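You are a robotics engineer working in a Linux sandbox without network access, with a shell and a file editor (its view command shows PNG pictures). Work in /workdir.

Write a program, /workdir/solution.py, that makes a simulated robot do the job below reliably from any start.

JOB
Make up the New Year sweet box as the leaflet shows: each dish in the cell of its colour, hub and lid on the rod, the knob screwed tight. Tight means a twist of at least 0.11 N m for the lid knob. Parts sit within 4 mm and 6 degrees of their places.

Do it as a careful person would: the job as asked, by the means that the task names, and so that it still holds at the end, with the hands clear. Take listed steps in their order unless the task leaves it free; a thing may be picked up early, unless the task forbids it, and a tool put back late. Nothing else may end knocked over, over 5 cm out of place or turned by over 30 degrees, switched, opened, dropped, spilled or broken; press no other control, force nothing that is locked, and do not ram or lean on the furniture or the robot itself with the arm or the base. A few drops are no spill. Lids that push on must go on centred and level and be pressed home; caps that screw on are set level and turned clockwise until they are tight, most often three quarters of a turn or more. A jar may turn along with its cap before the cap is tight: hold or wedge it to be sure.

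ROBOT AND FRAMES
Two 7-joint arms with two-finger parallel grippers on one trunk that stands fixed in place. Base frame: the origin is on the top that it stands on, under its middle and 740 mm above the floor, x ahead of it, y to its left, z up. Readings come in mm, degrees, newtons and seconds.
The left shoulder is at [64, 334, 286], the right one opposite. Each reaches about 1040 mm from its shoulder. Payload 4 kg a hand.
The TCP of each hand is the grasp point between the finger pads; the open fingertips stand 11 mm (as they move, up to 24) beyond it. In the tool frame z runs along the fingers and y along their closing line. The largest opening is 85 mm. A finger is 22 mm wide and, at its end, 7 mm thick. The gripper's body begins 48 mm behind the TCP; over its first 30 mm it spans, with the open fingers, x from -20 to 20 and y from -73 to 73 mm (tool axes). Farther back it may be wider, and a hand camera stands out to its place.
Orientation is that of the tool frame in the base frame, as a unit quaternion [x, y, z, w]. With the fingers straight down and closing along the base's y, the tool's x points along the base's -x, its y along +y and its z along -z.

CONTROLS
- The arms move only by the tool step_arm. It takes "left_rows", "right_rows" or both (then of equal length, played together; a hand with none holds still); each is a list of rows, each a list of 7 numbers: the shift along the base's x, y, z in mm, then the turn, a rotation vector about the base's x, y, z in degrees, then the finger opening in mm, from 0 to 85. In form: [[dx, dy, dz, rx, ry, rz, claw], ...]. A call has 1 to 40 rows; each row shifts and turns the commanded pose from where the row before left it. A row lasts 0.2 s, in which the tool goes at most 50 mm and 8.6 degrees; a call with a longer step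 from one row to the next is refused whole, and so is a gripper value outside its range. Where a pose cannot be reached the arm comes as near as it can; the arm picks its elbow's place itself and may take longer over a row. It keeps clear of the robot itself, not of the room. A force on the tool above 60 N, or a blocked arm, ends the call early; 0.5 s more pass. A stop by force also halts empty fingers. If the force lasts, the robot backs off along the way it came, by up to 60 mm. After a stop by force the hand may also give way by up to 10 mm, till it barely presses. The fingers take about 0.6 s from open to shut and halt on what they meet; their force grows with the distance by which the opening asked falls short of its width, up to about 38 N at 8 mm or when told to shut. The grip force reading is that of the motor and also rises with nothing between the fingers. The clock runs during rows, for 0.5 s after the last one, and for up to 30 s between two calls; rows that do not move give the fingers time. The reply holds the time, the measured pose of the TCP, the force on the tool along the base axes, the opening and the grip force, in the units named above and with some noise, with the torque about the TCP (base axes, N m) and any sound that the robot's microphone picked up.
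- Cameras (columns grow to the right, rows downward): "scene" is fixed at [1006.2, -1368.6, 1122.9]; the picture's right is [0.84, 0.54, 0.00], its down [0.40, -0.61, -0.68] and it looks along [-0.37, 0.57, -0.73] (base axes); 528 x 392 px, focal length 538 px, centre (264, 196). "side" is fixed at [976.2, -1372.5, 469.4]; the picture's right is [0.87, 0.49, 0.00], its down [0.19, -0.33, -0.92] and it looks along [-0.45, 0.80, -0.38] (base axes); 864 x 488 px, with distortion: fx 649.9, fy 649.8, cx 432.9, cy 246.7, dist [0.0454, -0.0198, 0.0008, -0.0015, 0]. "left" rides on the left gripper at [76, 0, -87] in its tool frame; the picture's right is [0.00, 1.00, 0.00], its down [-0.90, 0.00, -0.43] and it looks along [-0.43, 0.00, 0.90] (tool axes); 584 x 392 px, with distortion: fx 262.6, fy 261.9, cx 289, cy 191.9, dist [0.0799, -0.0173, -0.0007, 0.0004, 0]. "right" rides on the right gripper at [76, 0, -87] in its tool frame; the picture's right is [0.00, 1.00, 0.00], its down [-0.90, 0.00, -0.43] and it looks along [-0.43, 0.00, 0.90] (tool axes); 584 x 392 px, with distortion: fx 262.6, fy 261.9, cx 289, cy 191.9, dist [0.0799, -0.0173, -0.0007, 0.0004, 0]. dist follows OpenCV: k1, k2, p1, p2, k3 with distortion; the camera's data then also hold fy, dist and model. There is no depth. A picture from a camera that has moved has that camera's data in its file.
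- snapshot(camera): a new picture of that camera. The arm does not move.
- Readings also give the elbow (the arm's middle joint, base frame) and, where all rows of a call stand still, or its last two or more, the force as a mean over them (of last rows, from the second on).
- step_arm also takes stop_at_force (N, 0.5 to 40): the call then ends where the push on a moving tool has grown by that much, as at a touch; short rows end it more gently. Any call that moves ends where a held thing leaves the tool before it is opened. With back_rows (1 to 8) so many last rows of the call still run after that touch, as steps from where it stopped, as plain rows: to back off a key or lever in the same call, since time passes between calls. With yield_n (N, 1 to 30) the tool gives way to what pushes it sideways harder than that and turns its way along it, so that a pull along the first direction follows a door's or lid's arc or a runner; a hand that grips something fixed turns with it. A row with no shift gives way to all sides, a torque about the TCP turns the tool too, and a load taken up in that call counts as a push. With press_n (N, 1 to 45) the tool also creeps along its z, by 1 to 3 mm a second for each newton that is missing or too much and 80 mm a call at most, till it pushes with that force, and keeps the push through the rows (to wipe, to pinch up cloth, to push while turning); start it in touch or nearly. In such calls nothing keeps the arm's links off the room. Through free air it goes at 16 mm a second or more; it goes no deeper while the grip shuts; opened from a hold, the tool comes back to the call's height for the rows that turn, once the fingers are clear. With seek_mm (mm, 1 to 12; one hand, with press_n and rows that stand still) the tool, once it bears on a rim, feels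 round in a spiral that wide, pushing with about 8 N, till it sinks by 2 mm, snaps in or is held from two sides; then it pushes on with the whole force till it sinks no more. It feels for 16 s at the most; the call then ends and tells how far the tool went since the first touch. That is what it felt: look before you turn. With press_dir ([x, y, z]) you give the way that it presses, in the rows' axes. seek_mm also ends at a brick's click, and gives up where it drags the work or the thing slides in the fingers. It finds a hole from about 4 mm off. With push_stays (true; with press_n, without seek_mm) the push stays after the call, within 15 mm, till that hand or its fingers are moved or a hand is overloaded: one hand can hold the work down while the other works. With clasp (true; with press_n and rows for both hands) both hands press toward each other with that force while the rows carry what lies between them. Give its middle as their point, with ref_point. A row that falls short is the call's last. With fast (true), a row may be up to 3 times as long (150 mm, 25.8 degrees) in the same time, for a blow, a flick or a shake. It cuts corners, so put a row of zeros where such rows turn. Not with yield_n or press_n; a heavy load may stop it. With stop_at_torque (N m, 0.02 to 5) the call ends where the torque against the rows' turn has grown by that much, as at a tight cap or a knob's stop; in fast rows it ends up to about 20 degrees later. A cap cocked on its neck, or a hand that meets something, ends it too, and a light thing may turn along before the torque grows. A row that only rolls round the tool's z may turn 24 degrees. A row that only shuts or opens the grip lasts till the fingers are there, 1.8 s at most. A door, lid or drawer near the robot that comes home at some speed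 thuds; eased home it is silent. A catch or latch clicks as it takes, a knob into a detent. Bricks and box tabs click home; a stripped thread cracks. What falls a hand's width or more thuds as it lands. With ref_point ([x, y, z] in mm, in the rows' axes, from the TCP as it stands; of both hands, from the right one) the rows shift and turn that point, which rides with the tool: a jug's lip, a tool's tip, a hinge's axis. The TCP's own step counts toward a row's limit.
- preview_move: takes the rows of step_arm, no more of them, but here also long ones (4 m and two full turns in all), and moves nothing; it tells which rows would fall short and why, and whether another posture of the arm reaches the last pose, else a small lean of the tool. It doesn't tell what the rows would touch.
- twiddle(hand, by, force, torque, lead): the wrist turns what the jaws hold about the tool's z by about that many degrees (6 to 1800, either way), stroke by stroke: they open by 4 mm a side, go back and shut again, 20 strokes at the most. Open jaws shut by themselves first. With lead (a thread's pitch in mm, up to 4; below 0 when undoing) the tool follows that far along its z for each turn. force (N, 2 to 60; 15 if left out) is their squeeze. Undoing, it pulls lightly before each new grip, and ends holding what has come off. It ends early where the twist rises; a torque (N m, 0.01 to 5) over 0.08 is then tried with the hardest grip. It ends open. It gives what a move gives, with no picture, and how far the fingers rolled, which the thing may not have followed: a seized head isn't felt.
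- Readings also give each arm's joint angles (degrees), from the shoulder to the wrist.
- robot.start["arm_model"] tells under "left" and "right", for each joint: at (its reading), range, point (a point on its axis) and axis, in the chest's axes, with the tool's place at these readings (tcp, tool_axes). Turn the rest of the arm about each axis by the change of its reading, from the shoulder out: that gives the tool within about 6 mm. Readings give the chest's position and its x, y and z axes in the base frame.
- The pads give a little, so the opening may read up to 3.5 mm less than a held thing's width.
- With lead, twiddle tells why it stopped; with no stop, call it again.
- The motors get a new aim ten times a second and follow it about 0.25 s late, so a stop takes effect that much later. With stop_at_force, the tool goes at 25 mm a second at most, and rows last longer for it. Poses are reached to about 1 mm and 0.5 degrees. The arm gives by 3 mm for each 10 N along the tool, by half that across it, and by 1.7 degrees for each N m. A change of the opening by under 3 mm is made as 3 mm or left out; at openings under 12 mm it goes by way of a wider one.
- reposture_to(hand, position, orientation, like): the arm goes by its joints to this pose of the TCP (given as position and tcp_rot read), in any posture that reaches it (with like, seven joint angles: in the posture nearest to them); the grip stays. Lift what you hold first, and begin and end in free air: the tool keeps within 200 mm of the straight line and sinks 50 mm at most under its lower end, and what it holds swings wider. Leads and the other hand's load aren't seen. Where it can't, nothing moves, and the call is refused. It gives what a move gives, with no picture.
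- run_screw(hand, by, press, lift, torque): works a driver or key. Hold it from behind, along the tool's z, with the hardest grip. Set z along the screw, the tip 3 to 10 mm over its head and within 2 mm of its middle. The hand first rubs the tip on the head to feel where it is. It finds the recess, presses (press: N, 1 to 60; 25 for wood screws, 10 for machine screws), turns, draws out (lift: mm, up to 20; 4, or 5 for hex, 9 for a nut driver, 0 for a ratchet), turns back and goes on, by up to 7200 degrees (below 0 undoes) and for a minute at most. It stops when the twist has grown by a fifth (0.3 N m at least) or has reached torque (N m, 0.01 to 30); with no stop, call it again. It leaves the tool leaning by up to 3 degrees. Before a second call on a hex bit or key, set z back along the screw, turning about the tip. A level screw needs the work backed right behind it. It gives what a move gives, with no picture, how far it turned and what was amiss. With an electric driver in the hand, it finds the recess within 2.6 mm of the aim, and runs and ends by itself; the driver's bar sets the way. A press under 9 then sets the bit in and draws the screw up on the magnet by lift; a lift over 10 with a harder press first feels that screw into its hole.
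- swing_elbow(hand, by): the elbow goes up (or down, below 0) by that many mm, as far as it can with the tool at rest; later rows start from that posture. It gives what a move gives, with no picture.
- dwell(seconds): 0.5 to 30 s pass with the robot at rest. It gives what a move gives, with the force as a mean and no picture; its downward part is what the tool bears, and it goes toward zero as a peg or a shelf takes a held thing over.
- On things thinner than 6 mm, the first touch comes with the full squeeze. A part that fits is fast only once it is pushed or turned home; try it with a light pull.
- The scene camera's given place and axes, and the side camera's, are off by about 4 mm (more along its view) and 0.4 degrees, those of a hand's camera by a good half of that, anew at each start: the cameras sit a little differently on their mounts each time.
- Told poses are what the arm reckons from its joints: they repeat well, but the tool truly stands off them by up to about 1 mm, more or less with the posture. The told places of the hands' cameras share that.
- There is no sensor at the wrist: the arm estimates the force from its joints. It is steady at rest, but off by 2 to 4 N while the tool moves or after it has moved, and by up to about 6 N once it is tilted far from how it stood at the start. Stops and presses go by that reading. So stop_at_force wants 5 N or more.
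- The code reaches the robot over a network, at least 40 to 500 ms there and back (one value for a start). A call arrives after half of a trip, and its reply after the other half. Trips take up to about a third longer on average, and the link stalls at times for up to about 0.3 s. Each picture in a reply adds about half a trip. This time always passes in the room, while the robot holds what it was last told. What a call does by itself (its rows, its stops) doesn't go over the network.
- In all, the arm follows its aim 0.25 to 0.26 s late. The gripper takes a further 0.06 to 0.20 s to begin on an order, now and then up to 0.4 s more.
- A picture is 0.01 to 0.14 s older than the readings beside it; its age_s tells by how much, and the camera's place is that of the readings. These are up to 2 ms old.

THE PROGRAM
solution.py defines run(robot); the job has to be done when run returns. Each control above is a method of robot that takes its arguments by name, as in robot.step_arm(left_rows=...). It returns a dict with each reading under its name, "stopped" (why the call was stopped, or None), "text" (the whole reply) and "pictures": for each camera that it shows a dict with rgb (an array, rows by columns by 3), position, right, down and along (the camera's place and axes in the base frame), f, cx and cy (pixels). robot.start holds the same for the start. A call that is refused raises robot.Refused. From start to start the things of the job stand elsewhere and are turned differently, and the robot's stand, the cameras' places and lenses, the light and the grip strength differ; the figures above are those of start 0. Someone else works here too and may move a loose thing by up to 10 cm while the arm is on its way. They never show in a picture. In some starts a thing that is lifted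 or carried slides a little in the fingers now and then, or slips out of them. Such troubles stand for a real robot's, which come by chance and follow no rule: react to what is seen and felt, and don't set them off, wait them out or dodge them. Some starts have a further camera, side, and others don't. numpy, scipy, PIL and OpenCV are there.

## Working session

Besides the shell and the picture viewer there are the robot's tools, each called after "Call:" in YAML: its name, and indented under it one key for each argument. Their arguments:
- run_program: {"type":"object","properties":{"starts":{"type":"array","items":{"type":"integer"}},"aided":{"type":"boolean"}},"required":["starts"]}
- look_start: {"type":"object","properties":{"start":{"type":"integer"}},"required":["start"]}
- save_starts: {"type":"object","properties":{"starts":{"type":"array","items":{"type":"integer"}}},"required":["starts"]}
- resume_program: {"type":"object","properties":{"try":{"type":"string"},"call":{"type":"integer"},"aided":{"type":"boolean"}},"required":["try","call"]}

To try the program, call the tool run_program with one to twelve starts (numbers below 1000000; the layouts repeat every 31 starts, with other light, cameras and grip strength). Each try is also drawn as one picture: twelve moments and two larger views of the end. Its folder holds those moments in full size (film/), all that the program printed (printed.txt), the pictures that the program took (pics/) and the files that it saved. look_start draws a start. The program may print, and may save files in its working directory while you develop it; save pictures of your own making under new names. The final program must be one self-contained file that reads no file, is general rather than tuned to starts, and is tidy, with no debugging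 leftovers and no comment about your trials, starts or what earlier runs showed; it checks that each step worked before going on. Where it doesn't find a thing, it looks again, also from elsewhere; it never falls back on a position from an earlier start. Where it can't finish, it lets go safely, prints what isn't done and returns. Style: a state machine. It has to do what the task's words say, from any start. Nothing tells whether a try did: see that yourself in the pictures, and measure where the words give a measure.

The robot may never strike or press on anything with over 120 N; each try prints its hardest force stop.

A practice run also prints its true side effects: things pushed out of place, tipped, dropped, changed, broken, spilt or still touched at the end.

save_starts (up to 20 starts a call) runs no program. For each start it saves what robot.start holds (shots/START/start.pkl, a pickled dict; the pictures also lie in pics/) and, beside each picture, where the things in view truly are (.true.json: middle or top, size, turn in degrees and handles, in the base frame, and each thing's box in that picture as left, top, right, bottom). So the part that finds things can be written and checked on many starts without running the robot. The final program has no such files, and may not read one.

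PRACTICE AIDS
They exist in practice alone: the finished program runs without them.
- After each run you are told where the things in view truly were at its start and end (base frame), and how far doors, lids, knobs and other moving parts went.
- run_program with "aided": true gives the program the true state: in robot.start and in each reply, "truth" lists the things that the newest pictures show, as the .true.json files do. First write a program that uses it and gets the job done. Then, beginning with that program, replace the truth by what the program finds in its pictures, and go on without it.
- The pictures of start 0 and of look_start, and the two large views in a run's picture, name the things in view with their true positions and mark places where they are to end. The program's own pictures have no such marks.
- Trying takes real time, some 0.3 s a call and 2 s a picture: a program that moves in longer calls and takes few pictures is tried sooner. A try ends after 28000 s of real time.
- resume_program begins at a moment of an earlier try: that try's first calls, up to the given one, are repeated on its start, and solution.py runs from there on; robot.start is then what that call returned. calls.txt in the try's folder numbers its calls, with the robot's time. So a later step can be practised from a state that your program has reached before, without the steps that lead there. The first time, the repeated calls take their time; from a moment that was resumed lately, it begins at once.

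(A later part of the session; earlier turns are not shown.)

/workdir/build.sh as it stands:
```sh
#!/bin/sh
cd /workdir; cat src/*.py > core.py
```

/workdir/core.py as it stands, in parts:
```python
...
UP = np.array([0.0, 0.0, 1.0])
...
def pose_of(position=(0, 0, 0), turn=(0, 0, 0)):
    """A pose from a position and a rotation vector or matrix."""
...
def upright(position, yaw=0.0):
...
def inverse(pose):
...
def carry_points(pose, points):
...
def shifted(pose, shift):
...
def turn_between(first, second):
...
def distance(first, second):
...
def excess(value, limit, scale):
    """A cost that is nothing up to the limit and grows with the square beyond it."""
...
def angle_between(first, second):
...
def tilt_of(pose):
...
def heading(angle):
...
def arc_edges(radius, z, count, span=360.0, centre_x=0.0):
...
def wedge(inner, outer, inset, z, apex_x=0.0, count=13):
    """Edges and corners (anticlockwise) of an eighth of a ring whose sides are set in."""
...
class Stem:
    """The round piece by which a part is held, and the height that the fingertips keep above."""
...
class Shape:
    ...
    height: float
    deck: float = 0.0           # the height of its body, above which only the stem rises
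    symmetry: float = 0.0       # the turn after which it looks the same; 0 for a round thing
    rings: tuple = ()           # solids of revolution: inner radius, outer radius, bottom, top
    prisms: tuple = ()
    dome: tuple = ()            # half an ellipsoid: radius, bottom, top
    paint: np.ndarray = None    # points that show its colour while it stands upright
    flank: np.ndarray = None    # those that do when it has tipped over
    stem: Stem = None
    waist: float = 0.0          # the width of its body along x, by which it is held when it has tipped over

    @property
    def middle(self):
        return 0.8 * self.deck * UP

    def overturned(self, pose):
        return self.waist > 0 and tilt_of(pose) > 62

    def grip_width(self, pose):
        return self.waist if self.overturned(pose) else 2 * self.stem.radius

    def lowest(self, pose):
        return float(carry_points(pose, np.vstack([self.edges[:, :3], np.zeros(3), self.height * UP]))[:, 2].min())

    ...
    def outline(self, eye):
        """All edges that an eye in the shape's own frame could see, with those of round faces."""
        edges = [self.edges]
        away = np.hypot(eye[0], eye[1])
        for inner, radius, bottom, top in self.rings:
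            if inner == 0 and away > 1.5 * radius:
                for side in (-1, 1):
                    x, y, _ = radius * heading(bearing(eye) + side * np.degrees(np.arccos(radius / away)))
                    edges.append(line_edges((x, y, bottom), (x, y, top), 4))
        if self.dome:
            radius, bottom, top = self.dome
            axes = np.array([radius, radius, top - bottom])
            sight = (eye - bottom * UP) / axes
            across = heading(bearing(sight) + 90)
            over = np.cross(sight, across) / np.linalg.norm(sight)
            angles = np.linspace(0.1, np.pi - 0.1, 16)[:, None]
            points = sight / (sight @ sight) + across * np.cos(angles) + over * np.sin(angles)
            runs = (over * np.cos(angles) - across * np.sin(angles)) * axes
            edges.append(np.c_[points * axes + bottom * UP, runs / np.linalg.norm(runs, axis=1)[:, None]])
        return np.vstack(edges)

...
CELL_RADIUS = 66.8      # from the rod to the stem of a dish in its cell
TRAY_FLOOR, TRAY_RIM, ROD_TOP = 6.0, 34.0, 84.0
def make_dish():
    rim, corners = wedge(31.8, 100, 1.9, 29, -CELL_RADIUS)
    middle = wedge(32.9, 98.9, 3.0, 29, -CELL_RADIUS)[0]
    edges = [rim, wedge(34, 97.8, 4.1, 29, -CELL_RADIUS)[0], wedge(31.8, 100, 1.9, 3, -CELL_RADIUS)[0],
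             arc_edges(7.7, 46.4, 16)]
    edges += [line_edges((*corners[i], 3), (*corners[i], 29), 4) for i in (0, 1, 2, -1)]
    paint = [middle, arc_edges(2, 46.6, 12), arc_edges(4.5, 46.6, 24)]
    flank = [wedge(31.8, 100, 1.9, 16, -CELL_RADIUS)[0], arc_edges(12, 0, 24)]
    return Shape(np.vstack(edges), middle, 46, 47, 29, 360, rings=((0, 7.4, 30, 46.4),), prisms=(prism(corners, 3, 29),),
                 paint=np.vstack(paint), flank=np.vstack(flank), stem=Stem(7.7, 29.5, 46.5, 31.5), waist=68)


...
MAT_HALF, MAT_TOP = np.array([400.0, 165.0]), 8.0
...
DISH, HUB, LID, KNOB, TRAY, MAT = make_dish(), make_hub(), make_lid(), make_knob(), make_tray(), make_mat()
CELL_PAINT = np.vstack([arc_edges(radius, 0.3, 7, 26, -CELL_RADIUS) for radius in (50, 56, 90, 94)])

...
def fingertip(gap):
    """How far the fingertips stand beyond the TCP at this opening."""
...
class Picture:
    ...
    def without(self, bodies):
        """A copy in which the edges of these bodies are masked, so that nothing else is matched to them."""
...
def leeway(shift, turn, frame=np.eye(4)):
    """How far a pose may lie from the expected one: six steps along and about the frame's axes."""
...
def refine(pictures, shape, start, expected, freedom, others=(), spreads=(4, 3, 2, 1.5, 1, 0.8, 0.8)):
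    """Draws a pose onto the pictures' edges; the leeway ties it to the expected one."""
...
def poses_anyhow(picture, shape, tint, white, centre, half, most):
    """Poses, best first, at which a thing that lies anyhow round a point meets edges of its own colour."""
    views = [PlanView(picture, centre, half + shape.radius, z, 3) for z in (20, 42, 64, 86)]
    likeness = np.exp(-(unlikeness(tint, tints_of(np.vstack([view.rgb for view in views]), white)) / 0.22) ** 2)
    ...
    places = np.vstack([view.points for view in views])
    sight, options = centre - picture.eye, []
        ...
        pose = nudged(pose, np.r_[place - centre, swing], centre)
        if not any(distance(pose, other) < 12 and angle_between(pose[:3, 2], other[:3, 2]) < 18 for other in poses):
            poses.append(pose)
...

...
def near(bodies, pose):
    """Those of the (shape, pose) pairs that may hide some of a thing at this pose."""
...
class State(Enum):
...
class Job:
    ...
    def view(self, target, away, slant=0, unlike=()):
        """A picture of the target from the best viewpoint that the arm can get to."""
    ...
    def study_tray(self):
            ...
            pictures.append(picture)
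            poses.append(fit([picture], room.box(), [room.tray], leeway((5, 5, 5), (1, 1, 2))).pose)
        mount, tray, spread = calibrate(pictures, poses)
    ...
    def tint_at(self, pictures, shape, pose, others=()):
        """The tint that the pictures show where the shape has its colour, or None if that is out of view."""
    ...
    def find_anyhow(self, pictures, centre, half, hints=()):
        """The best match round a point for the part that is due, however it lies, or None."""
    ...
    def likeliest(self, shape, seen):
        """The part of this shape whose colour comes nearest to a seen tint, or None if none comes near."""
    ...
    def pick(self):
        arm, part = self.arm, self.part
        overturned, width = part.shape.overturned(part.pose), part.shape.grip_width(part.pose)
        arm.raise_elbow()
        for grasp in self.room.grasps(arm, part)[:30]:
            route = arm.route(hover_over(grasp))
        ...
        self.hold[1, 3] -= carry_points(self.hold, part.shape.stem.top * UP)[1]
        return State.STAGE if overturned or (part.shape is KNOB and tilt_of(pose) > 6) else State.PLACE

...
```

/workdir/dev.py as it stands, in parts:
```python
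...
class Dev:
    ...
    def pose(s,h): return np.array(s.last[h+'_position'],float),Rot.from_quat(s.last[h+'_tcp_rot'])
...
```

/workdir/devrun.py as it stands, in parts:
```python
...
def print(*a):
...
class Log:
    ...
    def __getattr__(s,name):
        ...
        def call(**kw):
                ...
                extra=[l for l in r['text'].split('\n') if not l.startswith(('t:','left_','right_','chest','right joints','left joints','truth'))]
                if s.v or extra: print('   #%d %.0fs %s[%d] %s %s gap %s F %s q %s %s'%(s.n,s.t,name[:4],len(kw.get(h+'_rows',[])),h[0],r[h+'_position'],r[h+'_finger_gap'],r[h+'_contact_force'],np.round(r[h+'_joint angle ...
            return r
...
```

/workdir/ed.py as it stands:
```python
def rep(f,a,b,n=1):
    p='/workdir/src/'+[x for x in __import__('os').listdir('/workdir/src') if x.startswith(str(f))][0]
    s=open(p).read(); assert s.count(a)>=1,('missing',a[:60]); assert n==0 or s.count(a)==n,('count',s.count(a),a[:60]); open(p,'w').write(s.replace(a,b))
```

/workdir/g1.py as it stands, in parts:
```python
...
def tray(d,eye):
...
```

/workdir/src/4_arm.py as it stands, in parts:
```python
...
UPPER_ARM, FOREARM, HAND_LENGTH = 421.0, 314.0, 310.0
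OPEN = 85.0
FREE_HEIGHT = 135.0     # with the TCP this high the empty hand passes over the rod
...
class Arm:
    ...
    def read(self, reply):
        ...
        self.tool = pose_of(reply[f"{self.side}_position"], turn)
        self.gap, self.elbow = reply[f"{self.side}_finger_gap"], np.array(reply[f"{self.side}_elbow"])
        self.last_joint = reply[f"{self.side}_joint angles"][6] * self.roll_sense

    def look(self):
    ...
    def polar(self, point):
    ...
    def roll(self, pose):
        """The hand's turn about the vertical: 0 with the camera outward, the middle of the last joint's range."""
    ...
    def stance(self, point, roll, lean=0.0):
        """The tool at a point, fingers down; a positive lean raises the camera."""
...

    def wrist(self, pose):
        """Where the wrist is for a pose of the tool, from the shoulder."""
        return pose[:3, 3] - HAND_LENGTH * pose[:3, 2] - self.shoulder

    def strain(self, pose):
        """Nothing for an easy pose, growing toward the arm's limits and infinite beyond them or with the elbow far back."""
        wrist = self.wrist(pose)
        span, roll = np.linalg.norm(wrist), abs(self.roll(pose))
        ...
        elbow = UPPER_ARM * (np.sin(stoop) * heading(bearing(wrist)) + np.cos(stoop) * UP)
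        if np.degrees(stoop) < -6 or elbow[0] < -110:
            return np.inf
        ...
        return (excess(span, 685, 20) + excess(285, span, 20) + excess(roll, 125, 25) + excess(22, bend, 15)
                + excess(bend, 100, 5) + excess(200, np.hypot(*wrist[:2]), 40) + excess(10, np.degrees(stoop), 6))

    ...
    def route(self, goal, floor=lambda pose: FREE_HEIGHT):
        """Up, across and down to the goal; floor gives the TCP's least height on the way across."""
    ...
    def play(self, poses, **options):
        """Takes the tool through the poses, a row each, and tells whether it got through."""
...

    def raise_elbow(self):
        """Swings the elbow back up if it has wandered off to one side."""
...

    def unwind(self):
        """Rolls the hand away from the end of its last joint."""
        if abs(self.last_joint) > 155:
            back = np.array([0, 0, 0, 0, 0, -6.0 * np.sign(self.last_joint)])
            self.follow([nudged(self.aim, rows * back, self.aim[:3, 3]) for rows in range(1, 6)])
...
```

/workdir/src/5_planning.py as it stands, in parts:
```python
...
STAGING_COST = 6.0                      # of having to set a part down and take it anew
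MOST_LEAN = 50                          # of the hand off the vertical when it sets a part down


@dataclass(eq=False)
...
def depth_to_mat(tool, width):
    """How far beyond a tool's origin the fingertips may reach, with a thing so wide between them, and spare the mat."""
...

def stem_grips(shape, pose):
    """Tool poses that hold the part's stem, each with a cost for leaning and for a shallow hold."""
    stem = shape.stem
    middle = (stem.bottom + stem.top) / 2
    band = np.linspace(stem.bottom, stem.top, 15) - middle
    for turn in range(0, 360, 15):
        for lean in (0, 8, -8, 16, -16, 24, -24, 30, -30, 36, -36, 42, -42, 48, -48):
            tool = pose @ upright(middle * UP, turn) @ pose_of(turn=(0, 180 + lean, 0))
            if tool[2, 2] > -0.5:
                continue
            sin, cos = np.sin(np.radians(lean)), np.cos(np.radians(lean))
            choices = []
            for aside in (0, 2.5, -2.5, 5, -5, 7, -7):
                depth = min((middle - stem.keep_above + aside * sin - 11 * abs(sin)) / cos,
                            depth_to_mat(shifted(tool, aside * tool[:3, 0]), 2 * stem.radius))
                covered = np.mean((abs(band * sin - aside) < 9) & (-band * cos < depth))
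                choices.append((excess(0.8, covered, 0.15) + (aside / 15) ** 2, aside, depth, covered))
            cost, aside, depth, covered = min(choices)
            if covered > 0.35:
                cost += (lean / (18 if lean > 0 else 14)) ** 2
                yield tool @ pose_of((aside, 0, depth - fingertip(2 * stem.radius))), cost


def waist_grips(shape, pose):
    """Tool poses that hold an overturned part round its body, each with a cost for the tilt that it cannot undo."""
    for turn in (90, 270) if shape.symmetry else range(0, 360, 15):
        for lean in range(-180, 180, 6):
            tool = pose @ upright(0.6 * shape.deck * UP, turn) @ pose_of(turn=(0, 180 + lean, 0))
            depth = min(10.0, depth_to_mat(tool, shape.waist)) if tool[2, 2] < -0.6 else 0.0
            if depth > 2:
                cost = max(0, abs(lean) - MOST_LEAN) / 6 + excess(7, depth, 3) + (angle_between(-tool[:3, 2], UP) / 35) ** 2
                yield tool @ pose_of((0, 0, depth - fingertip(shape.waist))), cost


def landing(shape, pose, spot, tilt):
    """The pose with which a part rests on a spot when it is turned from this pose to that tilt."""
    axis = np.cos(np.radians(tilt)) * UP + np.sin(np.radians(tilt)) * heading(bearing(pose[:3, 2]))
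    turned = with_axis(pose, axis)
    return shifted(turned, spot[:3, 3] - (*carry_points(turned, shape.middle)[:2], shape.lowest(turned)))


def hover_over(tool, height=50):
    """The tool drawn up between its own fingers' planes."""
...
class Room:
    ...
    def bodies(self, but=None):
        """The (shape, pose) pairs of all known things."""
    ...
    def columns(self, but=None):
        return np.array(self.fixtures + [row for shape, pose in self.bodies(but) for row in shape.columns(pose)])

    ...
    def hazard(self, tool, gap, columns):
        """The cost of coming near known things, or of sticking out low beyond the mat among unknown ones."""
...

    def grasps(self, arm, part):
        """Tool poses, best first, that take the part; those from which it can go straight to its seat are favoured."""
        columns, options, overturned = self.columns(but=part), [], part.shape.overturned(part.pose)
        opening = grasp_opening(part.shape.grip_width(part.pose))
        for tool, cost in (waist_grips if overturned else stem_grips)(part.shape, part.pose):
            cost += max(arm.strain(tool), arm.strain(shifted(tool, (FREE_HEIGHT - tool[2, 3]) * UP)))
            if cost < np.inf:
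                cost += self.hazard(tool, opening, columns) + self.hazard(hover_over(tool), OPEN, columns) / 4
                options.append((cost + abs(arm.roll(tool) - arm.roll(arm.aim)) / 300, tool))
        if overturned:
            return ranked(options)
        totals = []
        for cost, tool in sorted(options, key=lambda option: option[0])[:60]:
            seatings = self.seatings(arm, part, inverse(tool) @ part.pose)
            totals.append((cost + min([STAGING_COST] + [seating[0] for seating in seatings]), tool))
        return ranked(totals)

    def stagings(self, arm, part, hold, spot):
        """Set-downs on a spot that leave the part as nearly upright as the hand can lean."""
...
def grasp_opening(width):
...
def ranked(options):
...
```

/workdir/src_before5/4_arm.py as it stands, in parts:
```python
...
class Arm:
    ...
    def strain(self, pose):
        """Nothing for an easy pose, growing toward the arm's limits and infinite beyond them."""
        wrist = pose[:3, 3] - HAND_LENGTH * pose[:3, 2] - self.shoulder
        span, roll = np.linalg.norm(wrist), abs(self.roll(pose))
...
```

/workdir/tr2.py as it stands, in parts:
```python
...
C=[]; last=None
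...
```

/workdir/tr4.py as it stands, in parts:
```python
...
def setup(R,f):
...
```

View /workdir/v/s1.png

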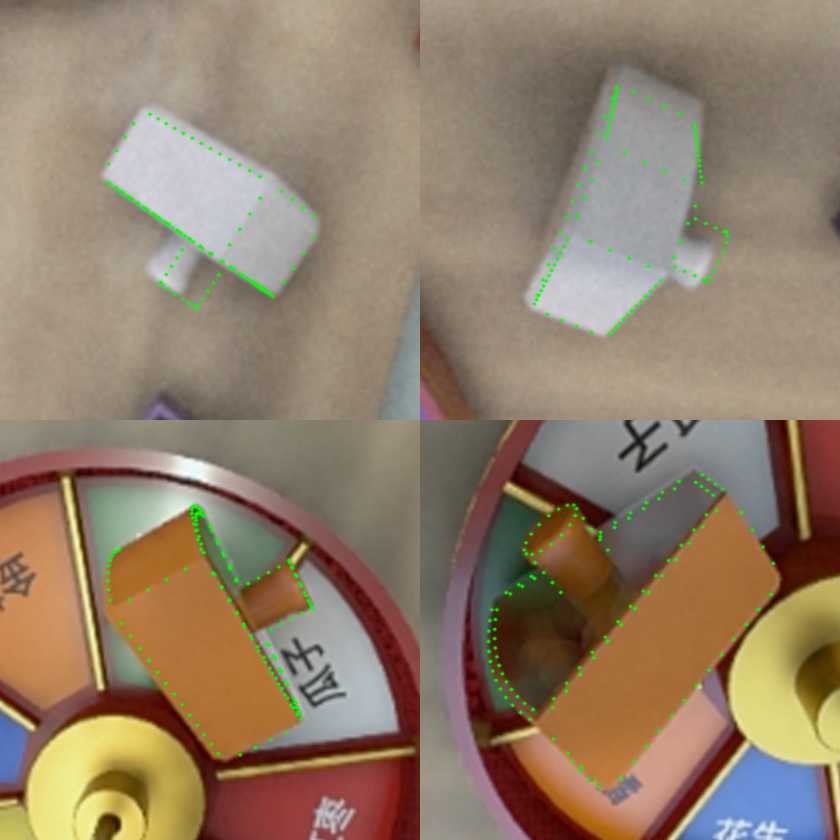

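```bash
cd /workdir; cat > p4.py <<'E'
from ed import rep
rep(3,'''        if not any(distance(pose, other) < 12 and angle_between(pose[:3, 2], other[:3, 2]) < 18 for other in poses):''',
'''        if not any(distance(pose, other) < 12 and shape.turn_apart(pose, other) < 20 for other in poses):''')
rep(2,'''    def overturned(self''','''    def turn_apart(self, first, second):
        """The angle between two of its poses; a round thing's turn about its own axis does not count."""
        return np.linalg.norm(turn_between(first, second)) if self.symmetry else angle_between(first[:3, 2], second[:3, 2])

    def overturned(self''')
rep(2,'''    stem: Stem = None
''','''    stem: Stem = None
    foot: tuple = ()            # the edges of a rounded foot as they show from above, and from the side
''')
rep(2,'''        edges = [self.edges]
        away = np.hypot(eye[0], eye[1])
''','''        away = np.hypot(eye[0], eye[1])
        edges = [self.edges, self.foot[int(eye[2] < 0.5 * away)]] if self.foot else [self.edges]
''')
rep(2,'''    edges = [rim, wedge(34, 97.8, 4.1, 29, -CELL_RADIUS)[0], wedge(31.8, 100, 1.9, 3, -CELL_RADIUS)[0],
             arc_edges(7.7, 46.4, 16)]
''','''    edges = [rim, wedge(34, 97.8, 4.1, 29, -CELL_RADIUS)[0], arc_edges(7.7, 46.4, 16)]
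    foot = wedge(31.8, 100, 1.9, 3, -CELL_RADIUS)[0], wedge(32.3, 99.5, 2.4, 0.3, -CELL_RADIUS)[0]
''')
rep(2,'stem=Stem(7.7, 29.5, 46.5, 31.5), waist=68)','stem=Stem(7.7, 29.5, 46.5, 31.5), foot=foot, waist=68)')
rep(2,'''        return float(carry_points(pose, np.vstack([self.edges[:, :3], np.zeros(3), self.height * UP]))[:, 2].min())''',
'''        points = np.vstack([self.edges, *self.foot])[:, :3]
        return float(carry_points(pose, [*points, self.height * UP])[:, 2].min())''')
rep(6,'leeway((5, 5, 5), (1, 1, 2))).pose)','leeway((5, 5, 5), (1, 1, 2)), tries=50).pose)')

# posture
s=open('src/4_arm.py').read()
a=s.index('    def raise_elbow'); b=s.index('    def unwind')
s=s[:a]+'''    def right_elbow(self):
        """If the elbow has wandered off to one side or behind the shoulder, the arm takes its plain posture anew, high up."""
        if self.joints[1] > 0 and abs(self.joints[2]) < 80:
            return
        azimuth = self.polar(self.aim[:3, 3])[1]
        rest = self.stance(self.shoulder + 400 * heading(azimuth) + 90 * UP, np.clip(self.roll(self.aim), -120, 120))
        self.play(self.route(rest))
        like = [azimuth, 12, 0, 85, 0, 85, self.roll(rest) * self.roll_sense]
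        try:
            self.read(self.robot.reposture_to(hand=self.side, position=rest[:3, 3].tolist(), like=np.round(like, 1).tolist(),
                                              orientation=Rotation.from_matrix(rest[:3, :3]).as_quat().tolist()))
            self.aim = self.tool
        except self.robot.Refused:
            print("the arm keeps its posture")

'''+s[b:]
s=s.replace('right_elbow','straighten')
open('src/4_arm.py','w').write(s)
rep(4,'''        self.gap, self.elbow = reply[f"{self.side}_finger_gap"], np.array(reply[f"{self.side}_elbow"])
        self.last_joint = reply[f"{self.side}_joint angles"][6] * self.roll_sense
''','''        self.gap, self.joints = reply[f"{self.side}_finger_gap"], reply[f"{self.side}_joint angles"]
''')
rep(4,'abs(self.last_joint) > 155','abs(self.joints[6]) > 155')
rep(4,'np.sign(self.last_joint)','np.sign(self.joints[6] * self.roll_sense)')
rep(4,'''    def wrist(self, pose):
        """Where the wrist is for a pose of the tool, from the shoulder."""
        return pose[:3, 3] - HAND_LENGTH * pose[:3, 2] - self.shoulder

''','')
rep(4,'wrist = self.wrist(pose)','wrist = pose[:3, 3] - HAND_LENGTH * pose[:3, 2] - self.shoulder')
rep(4,'np.degrees(stoop) < -6','np.degrees(stoop) < 3')
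rep(4,'excess(10, np.degrees(stoop), 6)','excess(12, np.degrees(stoop), 6)')
rep(6,'raise_elbow','straighten',2)

# grips
s=open('src/5_planning.py').read()
a=s.index('def stem_grips'); b=s.index('def landing')
s=s[:a]+'''def stem_grips(shape, pose):
    """Tool poses that hold the part's stem, each with its lean from the part's axis and a cost for a shallow hold."""
    stem = shape.stem
    middle = (stem.bottom + stem.top) / 2
    band = np.linspace(stem.bottom, stem.top, 15) - middle
    leans = (8, 16, *range(24, 85 if shape.overturned(pose) else MOST_LEAN, 6))
    for turn in range(0, 360, 15):
        for lean in (0, *leans, *np.negative(leans)):
            tool = pose @ upright(middle * UP, turn) @ pose_of(turn=(0, 180 + lean, 0))
            if tool[2, 2] > -0.5:
                continue
            sin, cos = np.sin(np.radians(lean)), np.cos(np.radians(lean))
            choices = []
            for aside in (0, 2.5, -2.5, 5, -5, 7, -7):
                depth = min((middle - stem.keep_above + aside * sin - 11 * abs(sin)) / cos, DEEPEST_HOLD,
                            depth_to_mat(shifted(tool, aside * tool[:3, 0]), 2 * stem.radius))
                covered = np.mean((abs(band * sin - aside) < 9) & (-band * cos < depth))
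                choices.append((excess(0.8, covered, 0.15) + (aside / 15) ** 2, aside, depth, covered))
            cost, aside, depth, covered = min(choices)
            if covered > 0.35:
                yield tool @ pose_of((aside, 0, depth - fingertip(2 * stem.radius))), lean, cost


def waist_grips(shape, pose):
    """The same for tool poses that hold it round its body."""
    for turn in (90, 270) if shape.symmetry else range(0, 360, 15):
        for lean in range(-180, 180, 6):
            tool = pose @ upright(0.6 * shape.deck * UP, turn) @ pose_of(turn=(0, 180 + lean, 0))
            if tool[2, 2] < -0.6 and (depth := min(DEEPEST_HOLD, depth_to_mat(tool, shape.waist))) > 2:
                yield tool @ pose_of((0, 0, depth - fingertip(shape.waist))), lean, excess(7, depth, 3)


def grips(shape, pose):
    """(cost, tool pose, width) of the ways to hold a part; an overturned one is held so that the hand can right it."""
    if not shape.overturned(pose):
        return [(cost + (lean / (18 if lean > 0 else 14)) ** 2, tool, 2 * shape.stem.radius)
                for tool, lean, cost in stem_grips(shape, pose)]
    return [(cost + max(0, abs(lean) - MOST_LEAN) / 6 + (angle_between(-tool[:3, 2], UP) / 35) ** 2, tool, width)
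            for kind, width in ((stem_grips, 2 * shape.stem.radius), (waist_grips, shape.waist))
            for tool, lean, cost in kind(shape, pose)]


'''+s[b:]
a=s.index('    def grasps('); b=s.index('    def stagings')
s=s[:a]+'''    def grasps(self, arm, part):
        """(tool pose, width) pairs, best first, that take the part; those that can go straight to its seat are favoured."""
        columns, options = self.columns(but=part), []
        for cost, tool, width in grips(part.shape, part.pose):
            cost += max(arm.strain(tool), arm.strain(shifted(tool, (FREE_HEIGHT - tool[2, 3]) * UP)))
            if cost < np.inf:
                cost += self.hazard(tool, grasp_opening(width), columns) + self.hazard(hover_over(tool), OPEN, columns) / 4
                options.append((cost + abs(arm.roll(tool) - arm.roll(arm.aim)) / 300, (tool, width)))
        totals = []
        for cost, (tool, width) in sorted(options, key=lambda option: option[0])[:60]:
            seatings = [] if part.shape.overturned(part.pose) else self.seatings(arm, part, inverse(tool) @ part.pose)
            totals.append((cost + min([STAGING_COST] + [seating[0] for seating in seatings]), (tool, width)))
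        return ranked(totals)

'''+s[b:]
open('src/5_planning.py','w').write(s)
rep(5,'''when it sets a part down
''','''when it sets a part down
DEEPEST_HOLD = 10.0                     # how far the fingertips reach past the middle of what they hold
''')
rep(2,'''    def grip_width(self, pose):
        return self.waist if self.overturned(pose) else 2 * self.stem.radius

''','')
rep(6,'''        overturned, width = part.shape.overturned(part.pose), part.shape.grip_width(part.pose)
        arm.straighten()
        for grasp in''','''        arm.straighten()
        for grasp, width in''')
rep(6,'return State.STAGE if overturned or (part.shape is KNOB and tilt_of(pose) > 6) else State.PLACE',
      'return State.STAGE if tilt_of(pose) > (6 if part.shape is KNOB else 55) else State.PLACE')
rep(5,'''        return np.array(self.fixtures + [row for shape, pose in self.bodies(but) for row in shape.columns(pose)])''',
'''        """Upright cylinders that enclose all known things, as rows of x, y, radius and top."""
        rows = [row for shape, pose in self.bodies(but) if shape is not TRAY for row in shape.columns(pose)]
        if self.tray is not None:
            rows += [(*carry_points(self.tray, (x, y, 0))[:2], radius, MAT_TOP + top) for x, y, radius, top in TRAY_COLUMNS]
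        return np.array(self.fixtures + rows)''')
rep(2,'''CELL_PAINT =''','''TRAY_COLUMNS = [(0, 0, TRAY.radius, 16), (0, 0, 3, ROD_TOP), *((x, y, 4.5, TRAY_RIM) for x, y in arc_edges(104, 0, 90)[:, :2])]
CELL_PAINT =''')
E
python p4.py && ./build.sh && cat > tr5.py <<'E'
from tr4 import *
D=[]
for name,k in (('019_start5',0),('019_start5',1),('020_start1',0),('020_start1',1),('020_start1',2),('020_start1',4),('020_start1',5),('018_start2',0)):
    R=Run(name); F=[f for f in R.fits if f['who']=='find_anyhow' and f['caller']=='trace']
    key=list(dict.fromkeys(tuple(f['pics']) for f in F))[k]; f=[f for f in F if tuple(f['pics'])==key][0]
    D.append((R,f,[v for n,v in f['truth'].items() if f['part'] in n][0]))
C[:]=D+[c for c in C if 'dish' in c[1]['part'] and c[2]['tilt']>15]
if __name__=='__main__':
    for r in Pool(2).imap(work,range(len(C))): print(r,flush=True)
E
OMP_NUM_THREADS=1 timeout 570 python tr5.py
```

```text
start5 melon  [38, 41] tilt 134 -> 0.67/47 err 2.5 35s
start5 melon  [60, 63] tilt 90 -> 0.56/67 err 18.2 36s
start1 kumqua [24, 27] tilt 84 -> 0.60/43 err 0.5 36s
start1 kumqua [49, 52] tilt 84 -> None 36s
start1 kumqua [55, 58] tilt 84 -> 0.64/73 err 1.6 36s
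start1 kumqua [67, 70] tilt 84 -> 0.59/63 err 1.9 35s
start1 kumqua [73, 76] tilt 84 -> None 33s
start2 hub [24, 27] tilt 90 -> 0.69/72 err 0.5 5s
start1 kumqua [73, 76] tilt 84 -> 0.59/57 err 23.9 37s
start4 green  [97, 100] tilt 33 -> 0.73/118 err 0.5 37s
start4 melon  [137, 140] tilt 26 -> 0.65/25 err 81.0 37s
start5 green  [96, 99] tilt 18 -> 0.61/58 err 1.6 33s
start5 melon  [136, 139] tilt 134 -> 0.65/49 err 1.9 33s
```

```bash
cd /workdir; cat > tr6.py <<'E'
from tr5 import *
import functools
def guesses(i):
    R,f,t=C[i]; fn='v/g_%s_%d.pkl'%(R.name,f['pics'][0]); j=setup(R,f); P=[R.pic(n) for n in f['pics']]
    centre=np.array([*(np.array(t['centre'][:2])+np.random.default_rng(f['pics'][0]).normal(size=2)*30),40.])
    if not os.path.exists(fn): pickle.dump([poses_anyhow(p,j.part.shape,j.part.tint,j.arm.white,centre,100,300) for p in P],open(fn,'wb'))
    return R,f,t,j,P,pickle.load(open(fn,'rb'))
def work(i):
    R,f,t,j,P,G=guesses(i); shape=j.part.shape; t0=time.time()
    boxed=[(m,j.room.tray@s) for m,s in j.room.box().members]; Q=[p.without(boxed) for p in P]
    def col(g):
        s=j.tint_at(P,shape,g); return s is not None and j.likeliest(shape,s) is j.part
    rough=[(refine(Q,shape,g,g,ROUGH,spreads=(6,5,4,3,2,1.5,1,.8)),k) for gs in G for k,g in enumerate(gs) if col(g)]
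    rough.sort(key=lambda m:-m[0].evidence); t1=time.time()
    ms=[(fit(Q,shape,[m.pose],LOOSE,near(boxed,m.pose),tries=16),r,k) for r,(m,k) in enumerate(rough[:40])]
    ms.sort(key=lambda m:-m[0].evidence)
    good=[m for m in ms if e(f,t,m[0])<6]; bad=[m for m in ms if e(f,t,m[0])>=6]
    return '%s %s %s tilt %d n %d good %s bad %s  %.0f+%.0fs'%(R.name[4:],f['part'][:6],f['pics'],t['tilt'],len(rough),good and '%.2f/%d ranks %s'%(good[0][0].merit,good[0][0].evidence,sorted(m[1:] for m in good)[:4]),bad and '%.2f/%d (%.0f)'%(bad[0][0].merit,bad[0][0].evidence,e(f,t,bad[0][0])),t1-t0,time.time()-t1)
if __name__=='__main__':
    for r in Pool(2).imap(work,range(len(C))): print(r,flush=True)
E
OMP_NUM_THREADS=1 timeout 579 python tr6.py
```

```text
start5 melon  [38, 41] tilt 134 n 387 good 0.67/47 ranks [(0, 1), (1, 0), (2, 188), (3, 11)] bad 0.52/48 (53)  5+5s
start5 melon  [60, 63] tilt 90 n 138 good 0.68/77 ranks [(0, 10), (1, 85), (2, 6), (10, 3)] bad 0.56/66 (18)  2+8s
start1 kumqua [24, 27] tilt 84 n 326 good 0.59/43 ranks [(2, 161), (22, 152), (25, 146), (28, 50)] bad 0.47/38 (24)  4+9s
start1 kumqua [49, 52] tilt 84 n 173 good 0.54/51 ranks [(11, 117), (17, 51), (30, 18)] bad 0.57/35 (24)  2+8s
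start1 kumqua [55, 58] tilt 84 n 368 good 0.63/72 ranks [(1, 88), (4, 40), (7, 24), (18, 102)] bad 0.56/62 (10)  5+9s
start1 kumqua [67, 70] tilt 84 n 145 good 0.64/75 ranks [(0, 158), (1, 116), (2, 163), (4, 73)] bad 0.63/44 (24)  2+8s
start1 kumqua [73, 76] tilt 84 n 27 good [] bad 0.48/33 (27)  1+6s
start2 hub [24, 27] tilt 90 n 177 good 0.69/72 ranks [(0, 25), (1, 21), (2, 11), (4, 40)] bad 0.61/30 (105)  2+5s
start1 kumqua [73, 76] tilt 84 n 418 good 0.60/48 ranks [(16, 134), (22, 233), (27, 100)] bad 0.59/56 (24)  5+8s
start4 green  [97, 100] tilt 33 n 451 good 0.73/118 ranks [(0, 4), (1, 33), (2, 129), (7, 24)] bad 0.58/43 (75)  7+7s
start4 melon  [137, 140] tilt 26 n 445 good 0.80/90 ranks [(0, 44), (1, 4), (4, 97), (8, 153)] bad 0.53/45 (9)  6+9s
start5 green  [96, 99] tilt 18 n 254 good 0.60/57 ranks [(0, 4), (1, 4), (2, 76)] bad 0.66/31 (91)  4+8s
start5 melon  [136, 139] tilt 134 n 538 good 0.65/49 ranks [(0, 3), (1, 1), (2, 0), (3, 30)] bad 0.57/41 (136)  8+6s
```

```bash
cd /workdir; cat > p5.py <<'E'
from ed import rep
rep(3,'shape.turn_apart(pose, other) < 20','shape.turn_apart(pose, other) < 25')
rep(6,'half, 60)]','half, 250)]')
rep(6,'-match.evidence)[:12])]','-match.evidence)[:36])]')
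rep(6,'''        """Looks from two sides for a part''','''        """Looks from several sides for a part''')
rep(6,'''        best = self.find_anyhow(pictures, centre, 100, [part.pose, seat])
''','''        best = self.find_anyhow(pictures, centre, 100, [part.pose, seat])
        if best is None or best.merit < 0.7:
            pose = best.pose if best else part.pose
            pictures.append(self.view(carry_points(pose, shape.middle), 190 + shape.radius, 30, unlike=pictures))
            best = self.find_anyhow(pictures, centre, 100, [pose, seat])
''')
E
python p5.py && ./build.sh; python - <<'E'
s=open('/workdir/devrun.py').read()
s=s.replace("if s.v or extra: print(","if name=='reposture_to': print('   REPOSTURE like',kw['like'])\n                if s.v or extra: print(")
open('/workdir/devrun.py','w').write(s)
E
```

```text
(no output)
```

Call:
resume_program:
  try: "017_start5"
  call: 133
  aided: true

```text
start 5: the program ran to its end; ended at 723 s after 157 calls; force stops 0; side effects: none; picture: runs/021_start5/film.png
truly, at the start (base frame, mm): red date dish middle [454.0, -82.0, 31.0], turned 60.0 degrees; melon seed dish middle [458.0, -382.0, 30.0], turned 2.0 degrees; green raisin dish middle [201.0, -220.0, 32.0], turned 95.0 degrees; kumquat dish middle [386.0, -183.0, 32.0], turned -172.0 degrees; peanut dish middle [286.0, -379.0, 32.0], turned 174.0 degrees; lotus seed dish middle [95.0, -195.0, 28.0], turned 178.0 degrees; dried plum dish middle [386.0, -281.0, 32.0], turned 173.0 degrees; haw candy dish middle [183.0, -388.0, 32.0], turned -111.0 degrees; centre hub middle [285.0, -281.0, 33.0], turned 90.0 degrees; sweet box lid middle [250.0, 248.0, 28.0], turned 90.0 degrees; lid knob middle [422.0, 254.0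, 19.0], turned -167.0 degrees; round sweet box middle [270.0, -14.0, 50.0], turned 90.0 degrees; sweet box board middle [285.0, -34.0, 4.0], turned 90.0 degrees
truly, at the end (base frame, mm): red date dish middle [460.0, -81.0, 30.0], turned 60.0 degrees; melon seed dish middle [318.0, 33.0, 38.0], turned 45.0 degrees; green raisin dish middle [269.0, 54.0, 38.0], turned 90.0 degrees; kumquat dish middle [223.0, 33.0, 38.0], turned 135.0 degrees; peanut dish middle [286.0, -379.0, 32.0], turned 174.0 degrees; lotus seed dish middle [95.0, -195.0, 28.0], turned 178.0 degrees; dried plum dish middle [386.0, -281.0, 32.0], turned 173.0 degrees; haw candy dish middle [183.0, -388.0, 32.0], turned -111.0 degrees; centre hub middle [270.0, -13.0, 39.0], turned 155.0 degrees; sweet box lid middle [250.0, 248.0, 28.0], turned 90.0 degrees; lid knob middle [422.0, 254.0, 19.0], turned -167.0 degrees; round sweet box middle [270.0, -14.0, 50.0], turned 90.0 degrees; sweet box board middle [285.0, -34.0, 4.0], turned 90.0 degrees; bag tray middle [145.0, -625.0, 22.0], turned 90.0 degrees
truly, parts that move: brown carton left bottom flap turns from 90 (shut) to 0 (open) degrees: 0 at the start, 0 to 0 on the way, 0 at the end
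   TRACE melon seed dish true [478.0, -185.0, 21.0] tilt 134 (269 from tray) -> err [ 0. -1. -2.] tilt 132
pick, melon seed dish: there is no grasp in reach
   TRACE melon seed dish true [478.0, -185.0, 21.0] tilt 134 (270 from tray) -> err [0. 0. 0.] tilt 133
   TRACE melon seed dish true [320.0, -202.0, 31.0] tilt 90 (195 from tray) -> err [ 1.  0. -1.] tilt 89
pick, melon seed dish: the fingers met something on the way down
   TRACE melon seed dish true [320.0, -202.0, 31.0] tilt 90 (195 from tray) -> err [ 1. -0.  1.] tilt 90
   TRACE melon seed dish true [304.0, -221.0, 32.0] tilt 0 (210 from tray) -> err [-0.  0. -0.] tilt 0
END calls 157 pics 33 sim 723 real 764 setbacks 2 tight False
```

Call:
resume_program:
  try: "017_start1"
  call: 70
  aided: true

```text
start 1: the program ran to its end; ended at 2535 s after 606 calls; force stops 0; side effects: none; picture: runs/022_start1/film.png
truly, at the start (base frame, mm): red date dish middle [446.0, -497.0, 32.0], turned 43.0 degrees; melon seed dish middle [211.0, -422.0, 32.0], turned 83.0 degrees; green raisin dish middle [505.0, -261.0, 24.0], turned -122.0 degrees; kumquat dish middle [358.0, -653.0, 30.0], turned -149.0 degrees; peanut dish middle [308.0, -358.0, 32.0], turned 39.0 degrees; lotus seed dish middle [504.0, -405.0, 32.0], turned -143.0 degrees; dried plum dish middle [312.0, -550.0, 32.0], turned 124.0 degrees; haw candy dish middle [413.0, -192.0, 28.0], turned -118.0 degrees; centre hub middle [452.0, -722.0, 33.0], turned -162.0 degrees; sweet box lid middle [776.0, -776.0, 28.0], turned -45.0 degrees; lid knob middle [596.0, -810.0, 19.0], turned 58.0 degrees; end board middle [366.0, 83.0, 30.0], turned -45.0 degrees; back board middle [392.0, 109.0, 30.0], turned -45.0 degrees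; end board middle [341.0, 58.0, 30.0], turned -45.0 degrees; labelled board middle [315.0, 33.0, 30.0], turned -45.0 degrees; sweet box leaflet middle [671.0, -157.0, 145.0], turned -40.0 degrees
truly, at the end (base frame, mm): red date dish middle [449.0, -495.0, 32.0], turned 43.0 degrees; melon seed dish middle [211.0, -422.0, 32.0], turned 83.0 degrees; green raisin dish middle [505.0, -261.0, 24.0], turned -122.0 degrees; kumquat dish middle [386.0, -558.0, 32.0], turned 2.0 degrees; peanut dish middle [308.0, -358.0, 32.0], turned 39.0 degrees; lotus seed dish middle [504.0, -405.0, 32.0], turned -143.0 degrees; dried plum dish middle [309.0, -549.0, 32.0], turned 122.0 degrees; haw candy dish middle [413.0, -192.0, 28.0], turned -118.0 degrees; centre hub middle [577.0, -606.0, 39.0], turned -144.0 degrees; sweet box lid middle [776.0, -776.0, 28.0], turned -45.0 degrees; lid knob middle [596.0, -810.0, 19.0], turned 58.0 degrees; sweet box board middle [552.0, -602.0, 4.0], turned -45.0 degrees; round sweet box middle [577.0, -605.0, 50.0], turned -45.0 degrees; end board middle [366.0, 83.0, 30.0], turned -45.0 degrees; end board middle [341.0, 58.0, 30.0], turned -45.0 degrees; labelled board middle [315.0, 33.0, 30.0], turned -45.0 degrees
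   TRACE kumquat dish true [608.0, -666.0, 48.0] tilt 84 (68 from tray) -> err [ 0. -0. -0.] tilt 84
   TRACE kumquat dish true [386.0, -558.0, 32.0] tilt 0 (197 from tray) -> None
trace, kumquat dish: it is not where it fell
search, kumquat dish: it is nowhere to be seen
   TRACE kumquat dish true [386.0, -558.0, 32.0] tilt 0 (197 from tray) -> None
trace, kumquat dish: it is not where it fell
   TRACE kumquat dish true [386.0, -558.0, 32.0] tilt 0 (197 from tray) -> None
trace, kumquat dish: it is not where it fell
   TRACE kumquat dish true [386.0, -558.0, 32.0] tilt 0 (197 from tray) -> err [  50. -670.   50.] tilt 133
pick, kumquat dish: there is no grasp in reach
   TRACE kumquat dish true [386.0, -558.0, 32.0] tilt 0 (197 from tray) -> None
trace, kumquat dish: it is not where it fell
   TRACE kumquat dish true [386.0, -558.0, 32.0] tilt 0 (197 from tray) -> None
trace, kumquat dish: it is not where it fell
   TRACE kumquat dish true [386.0, -558.0, 32.0] tilt 0 (197 from tray) -> None
trace, kumquat dish: it is not where it fell
   TRACE kumquat dish true [386.0, -558.0, 32.0] tilt 0 (197 from tray) -> None
trace, kumquat dish: it is not where it fell
   TRACE kumquat dish true [386.0, -558.0, 32.0] tilt 0 (197 from tray) -> None
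trace, kumquat dish: it is not where it fell
   TRACE kumquat dish true [386.0, -558.0, 32.0] tilt 0 (197 from tray) -> None
trace, kumquat dish: it is not where it fell
   TRACE kumquat dish true [386.0, -558.0, 32.0] tilt 0 (197 from tray) -> err [-14.  45.  51.] tilt 53
trace, kumquat dish: it is not where it fell
   TRACE kumquat dish true [386.0, -558.0, 32.0] tilt 0 (197 from tray) -> None
trace, kumquat dish: it is not where it fell
not done: the kumquat dish is not in place; the green raisin dish is not in place; the melon seed dish is not in place; the red date dish is not in place; the haw candy dish is not in place; the dried plum dish is not in place; the lotus seed dish is not in place; the peanut dish is not in place; the lid is not in place; the knob is not in place; the knob is not screwed tight
END calls 606 pics 186 sim 2534 real 6162 setbacks 13 tight False
```

```bash
cd /workdir; grep -E "cells|mount" runs/022_start1/verbose.txt runs/017_start1/verbose.txt | cut -c1-330; grep -m3 "unused" runs/022_start1/verbose.txt | cut -c1-250; grep -A1 REPOSTURE runs/02[12]*/verbose.txt | cut -c1-260 | head -20; sed -n '/== pick/,/== trace/p' runs/022_start1/verbose.txt | head -32 | cut -c1-190
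```

```text
runs/022_start1/verbose.txt:      mount [ 0.58 -2.34 -3.17] [-0.05  0.07 -0.03] white [1.08 0.96 0.96] tray (576.8 -605.1 8.1) yaw -0.2 tilt 0.1
runs/022_start1/verbose.txt:      cells [('kumq', 270, 31, 0.78), ('gree', 90, 64, 0.71), ('melo', 180, 298, 0.25), ('red ', 0, 29, 0.73), ('haw ', 225, 3, 0.76), ('drie', 135, 253, 0.54), ('lotu', 315, 32, 0.76), ('pean', 45, 219, 0.7)]
runs/017_start1/verbose.txt:      mount [ 0.69 -2.2  -3.1 ] [ 0.01  0.06 -0.05] white [0.94 1.01 1.05] tray (576.8 -605.1 8.0) yaw 44.8 tilt 0.0
runs/017_start1/verbose.txt:      cells [('kumq', 0, 23, 0.78), ('gree', 315, 124, 0.47), ('melo', 270, 199, 0.02), ('red ', 225, 3, 0.81), ('haw ', 180, 333, 0.37), ('drie', 135, 269, 0.53), ('lotu', 90, 49, 0.75), ('pean', 45, 222, 0.62)]
        unused [('KNOB', [301.0, -338.0, 9.0], 0.51, [-0.23, -0.2]), ('DISH', [503.0, -263.0, 2.0], 0.67, [-0.48, 0.3])]
        unused [('KNOB', [301.0, -338.0, 9.0], 0.51, [-0.23, -0.2]), ('KNOB', [542.0, -389.0, 8.0], 0.5, [0.12, 0.39]), ('DISH', [503.0, -263.0, 2.0], 0.67, [-0.48, 0.3]), ('KNOB', [290.0, -526.0, 9.0], 0.45, [-0.1, -0.32])]
        unused [('KNOB', [301.0, -338.0, 9.0], 0.51, [-0.23, -0.2]), ('KNOB', [542.0, -389.0, 8.0], 0.5, [0.12, 0.39]), ('DISH', [503.0, -263.0, 2.0], 0.67, [-0.48, 0.3]), ('KNOB', [290.0, -526.0, 9.0], 0.45, [-0.1, -0.32])]
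runs/021_start5/verbose.txt:   REPOSTURE like [62.8, 12.0, 0.0, 85.0, 0.0, 85.0, -57.0]
runs/021_start5/verbose.txt-   #17 274s repo[0] r [242.9, 25.7, 375.4] gap 85.2 F [0.6, 2.6, -2.8] q [62, 12, -1, 81, 0, 88, -57] 
--
runs/021_start5/verbose.txt:   REPOSTURE like [42.8, 12.0, 0.0, 85.0, 0.0, 85.0, 120.0]
runs/021_start5/verbose.txt-   #37 376s repo[0] l [353.9, 601.9, 375.5] gap 85.2 F [-0.7, -0.5, 1.4] q [-8, 14, 46, 82, -10, 88, 131] 
--
runs/022_start1/verbose.txt:   REPOSTURE like [12.1, 12.0, 0.0, 85.0, 0.0, 85.0, -108.5]
runs/022_start1/verbose.txt-   #95 470s repo[0] r [450.9, -245.8, 376.3] gap 85.0 F [2.0, -0.3, -1.3] q [14, 12, 3, 80, 0, 88, -108] 
--
runs/022_start1/verbose.txt:   REPOSTURE like [-6.8, 12.0, 0.0, 85.0, 0.0, 85.0, 120.0]
runs/022_start1/verbose.txt-   #103 495s repo[0] r [457.3, -377.7, 375.2] gap 85.0 F [1.8, 0.3, 0.6] q [-6, 12, 1, 81, 0, 88, 120] 
--
runs/022_start1/verbose.txt:   REPOSTURE like [-3.1, 12.0, 0.0, 85.0, 0.0, 85.0, 0.2]
runs/022_start1/verbose.txt-   #277 1210s repo[0] r [459.1, -351.9, 376.1] gap 85.0 F [1.1, 0.1, -0.4] q [-2, 12, 2, 80, 0, 88, 1] 
--
runs/022_start1/verbose.txt:   REPOSTURE like [-31.9, 12.0, 0.0, 85.0, 0.0, 85.0, 31.4]
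runs/022_start1/verbose.txt-   #295 1256s repo[0] r [399.3, -541.8, 375.6] gap 85.0 F [0.5, 1.9, -1.1] q [-32, 12, 0, 80, 0, 88, 32] 
--
runs/022_start1/verbose.txt:   REPOSTURE like [21.1, 12.0, 0.0, 85.0, 0.0, 85.0, -120.0]
runs/022_start1/verbose.txt-   #352 1481s repo[0] r [433.3, -186.3, 375.7] gap 85.0 F [0.7, -1.2, 1.0] q [22, 12, 1, 81, 0, 88, -120] 
== pick kumquat dish (call 31, 230s, real 169)
   #33 263s step[11] r [600.1, -662.8, 102.6] gap 85.0 F [0.2, -1.8, 0.7] q [-48, 63, -14, 46, -11, 80, -46] 
      fit pick DISH [34] (609.8 -642.8 45.0) yaw -0.6 tilt 84.0 q 0.74 n 127 m 0.67 moved 0.3/0.8 | true kumqua d [ 0.3 -0.2 -0.7] tilt 84 dyaw 0.4
      fit resting_pose DISH [24, 27, 31, 34] (609.9 -642.9 45.0) yaw -0.9 tilt 83.9 q 0.63 n 440 m 0.62 moved 0.3/0.5 | true kumqua d [ 0.3 -0.2 -0.7] tilt 84 dyaw 0.1
      fit resting_pose DISH [24, 27, 31, 34] (608.7 -672.9 20.8) yaw 6.4 tilt 0.0 q 0.23 n 528 m 0.22 moved 2.1/0.8 | true kumqua d [-0.1 -7.  -3.7] tilt 84 dyaw 7.4
   #35 266s step[5] r [604.8, -663.0, 74.7] gap 85.0 F [0.9, -2.3, 1.7] q [-47, 66, -14, 46, -11, 78, -46] 
   #36 268s step[6] r [608.5, -662.4, 53.0] gap 85.0 F [0.2, -1.8, 1.0] q [-47, 68, -14, 45, -11, 77, -45] 
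   #37 269s step[2] r [608.5, -662.6, 53.6] gap 85.0 F [0.3, -1.8, 1.1] q [-47, 68, -14, 45, -11, 77, -45] 
   #38 271s step[5] r [608.4, -662.6, 53.6] gap 67.9 F [0.5, -2.0, -0.1] q [-47, 68, -14, 45, -11, 77, -45] 
== stage kumquat dish (call 38, 271s, real 199)
   #40 277s step[22] r [411.0, -512.7, 104.4] gap 67.9 F [0.6, 0.8, 0.2] q [37, 46, 40, 126, 48, 30, -140] 
      fit held_pose DISH [41] (412.1 -515.8 82.2) yaw 0.4 tilt 9.9 q 0.86 n 102 m 0.77 moved 1.4/0.5 | true kumqua d [ 0.4  0.1 -0.6] tilt 10 dyaw -0.6
      fit held_pose DISH [41] (412.1 -515.9 82.2) yaw 0.4 tilt 9.9 q 0.86 n 102 m 0.76 moved 1.4/0.5 | true kumqua d [ 0.4  0.1 -0.6] tilt 10 dyaw -0.6
   #42 279s step[3] r [409.4, -512.2, 99.8] gap 67.9 F [0.5, 0.7, 1.4] q [37, 47, 40, 126, 48, 29, -140] 
   #43 282s step[11] r [409.2, -513.9, 61.6] gap 67.9 F [-0.8, 0.7, 1.7] q [38, 54, 41, 126, 48, 23, -145] ["stopped in row 10 (right hand): the force on the tool changed by as much as was a
   #44 283s step[4] r [409.3, -513.1, 61.6] gap 67.9 F [-0.6, 0.4, 3.1] q [38, 54, 41, 126, 47, 24, -144] ["stopped in row 3 (right hand): the force on the tool changed by as much as was ask
   #46 287s step[13] r [492.2, -428.1, 101.8] gap 67.9 F [-1.4, 1.5, 1.7] q [47, 47, 40, 122, 54, 27, -138] 
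      fit held_pose DISH [47] (494.6 -430.7 79.9) yaw 19.9 tilt 9.9 q 0.87 n 101 m 0.78 moved 0.4/0.2 | true kumqua d [0.3 0.2 0. ] tilt 10 dyaw -0.1
      fit held_pose DISH [47] (494.6 -430.7 79.9) yaw 19.9 tilt 10.0 q 0.88 n 101 m 0.78 moved 0.4/0.2 | true kumqua d [0.3 0.2 0. ] tilt 10 dyaw -0.1
   #48 289s step[3] r [492.5, -428.4, 99.6] gap 67.9 F [-0.5, 1.8, 2.4] q [47, 48, 40, 122, 54, 27, -139] 
   #49 292s step[11] r [492.5, -429.2, 74.0] gap 67.9 F [0.6, 1.2, 1.7] q [47, 52, 41, 122, 55, 22, -142] ["stopped in row 8 (right hand): the force on the tool changed by as much as was ask
   #50 293s step[6] r [492.6, -429.2, 73.1] gap 67.9 F [0.3, 1.2, 0.8] q [47, 52, 41, 122, 54, 22, -142] ["stopped in row 3 (right hand): the force on the tool changed by as much as was aske
   #52 296s step[11] r [428.2, -470.3, 99.7] gap 67.9 F [0.3, 2.7, 0.3] q [56, 55, 59, 136, 66, 6, -150] 
      fit held_pose DISH [53] (430.1 -472.2 78.3) yaw 19.4 tilt 12.3 q 0.85 n 100 m 0.74 moved 1.1/2.8 | true kumqua d [ 0.1 -0.1  0.3] tilt 13 dyaw -0.6
      fit held_pose DISH [53] (430.1 -472.1 78.4) yaw 19.4 tilt 12.6 q 0.88 n 100 m 0.78 moved 1.3/3.0 | true kumqua d [ 0.1 -0.1  0.4] tilt 13 dyaw -0.6
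   #54 298s step[3] r [428.2, -471.0, 98.8] gap 67.9 F [0.3, 2.1, 0.3] q [59, 59, 61, 136, 65, 4, -152] 
   #55 303s step[11] r [428.9, -471.2, 80.8] gap 67.9 F [0.4, 0.9, 0.9] q [59, 64, 62, 136, 12, 0, -102] ["stopped in row 6 (right hand): the force on the tool changed by as much as was aske
   #56 305s step[8] r [428.6, -471.9, 76.0] gap 67.9 F [0.1, 1.4, 1.2] q [58, 65, 62, 136, 12, -1, -102] ["stopped in row 3 (right hand): the force on the tool changed by as much as was aske
   #57 308s step[7] r [428.2, -471.0, 75.2] gap 67.9 F [-0.1, 2.0, 3.1] q [58, 64, 61, 136, -18, -1, -73] ["stopped in row 3 (right hand): the force on the tool changed by as much as was ask
   #59 311s step[10] r [388.1, -554.0, 101.7] gap 67.9 F [0.6, 2.7, 0.8] q [46, 60, 67, 131, -18, 11, -70] 
      fit held_pose DISH [60] (389.2 -555.5 80.0) yaw -0.7 tilt 11.2 q 0.38 n 100 m 0.33 moved 0.9/1.5 | true kumqua d [ 0.6 -1.1 -0.9] tilt 1 dyaw -2.7
      fit held_pose DISH [60] (389.0 -558.0 81.1) yaw 1.4 tilt 1.2 q 0.87 n 101 m 0.76 moved 1.7/11.3 | true kumqua d [0.3 0.6 0.6] tilt 1 dyaw -0.6
```

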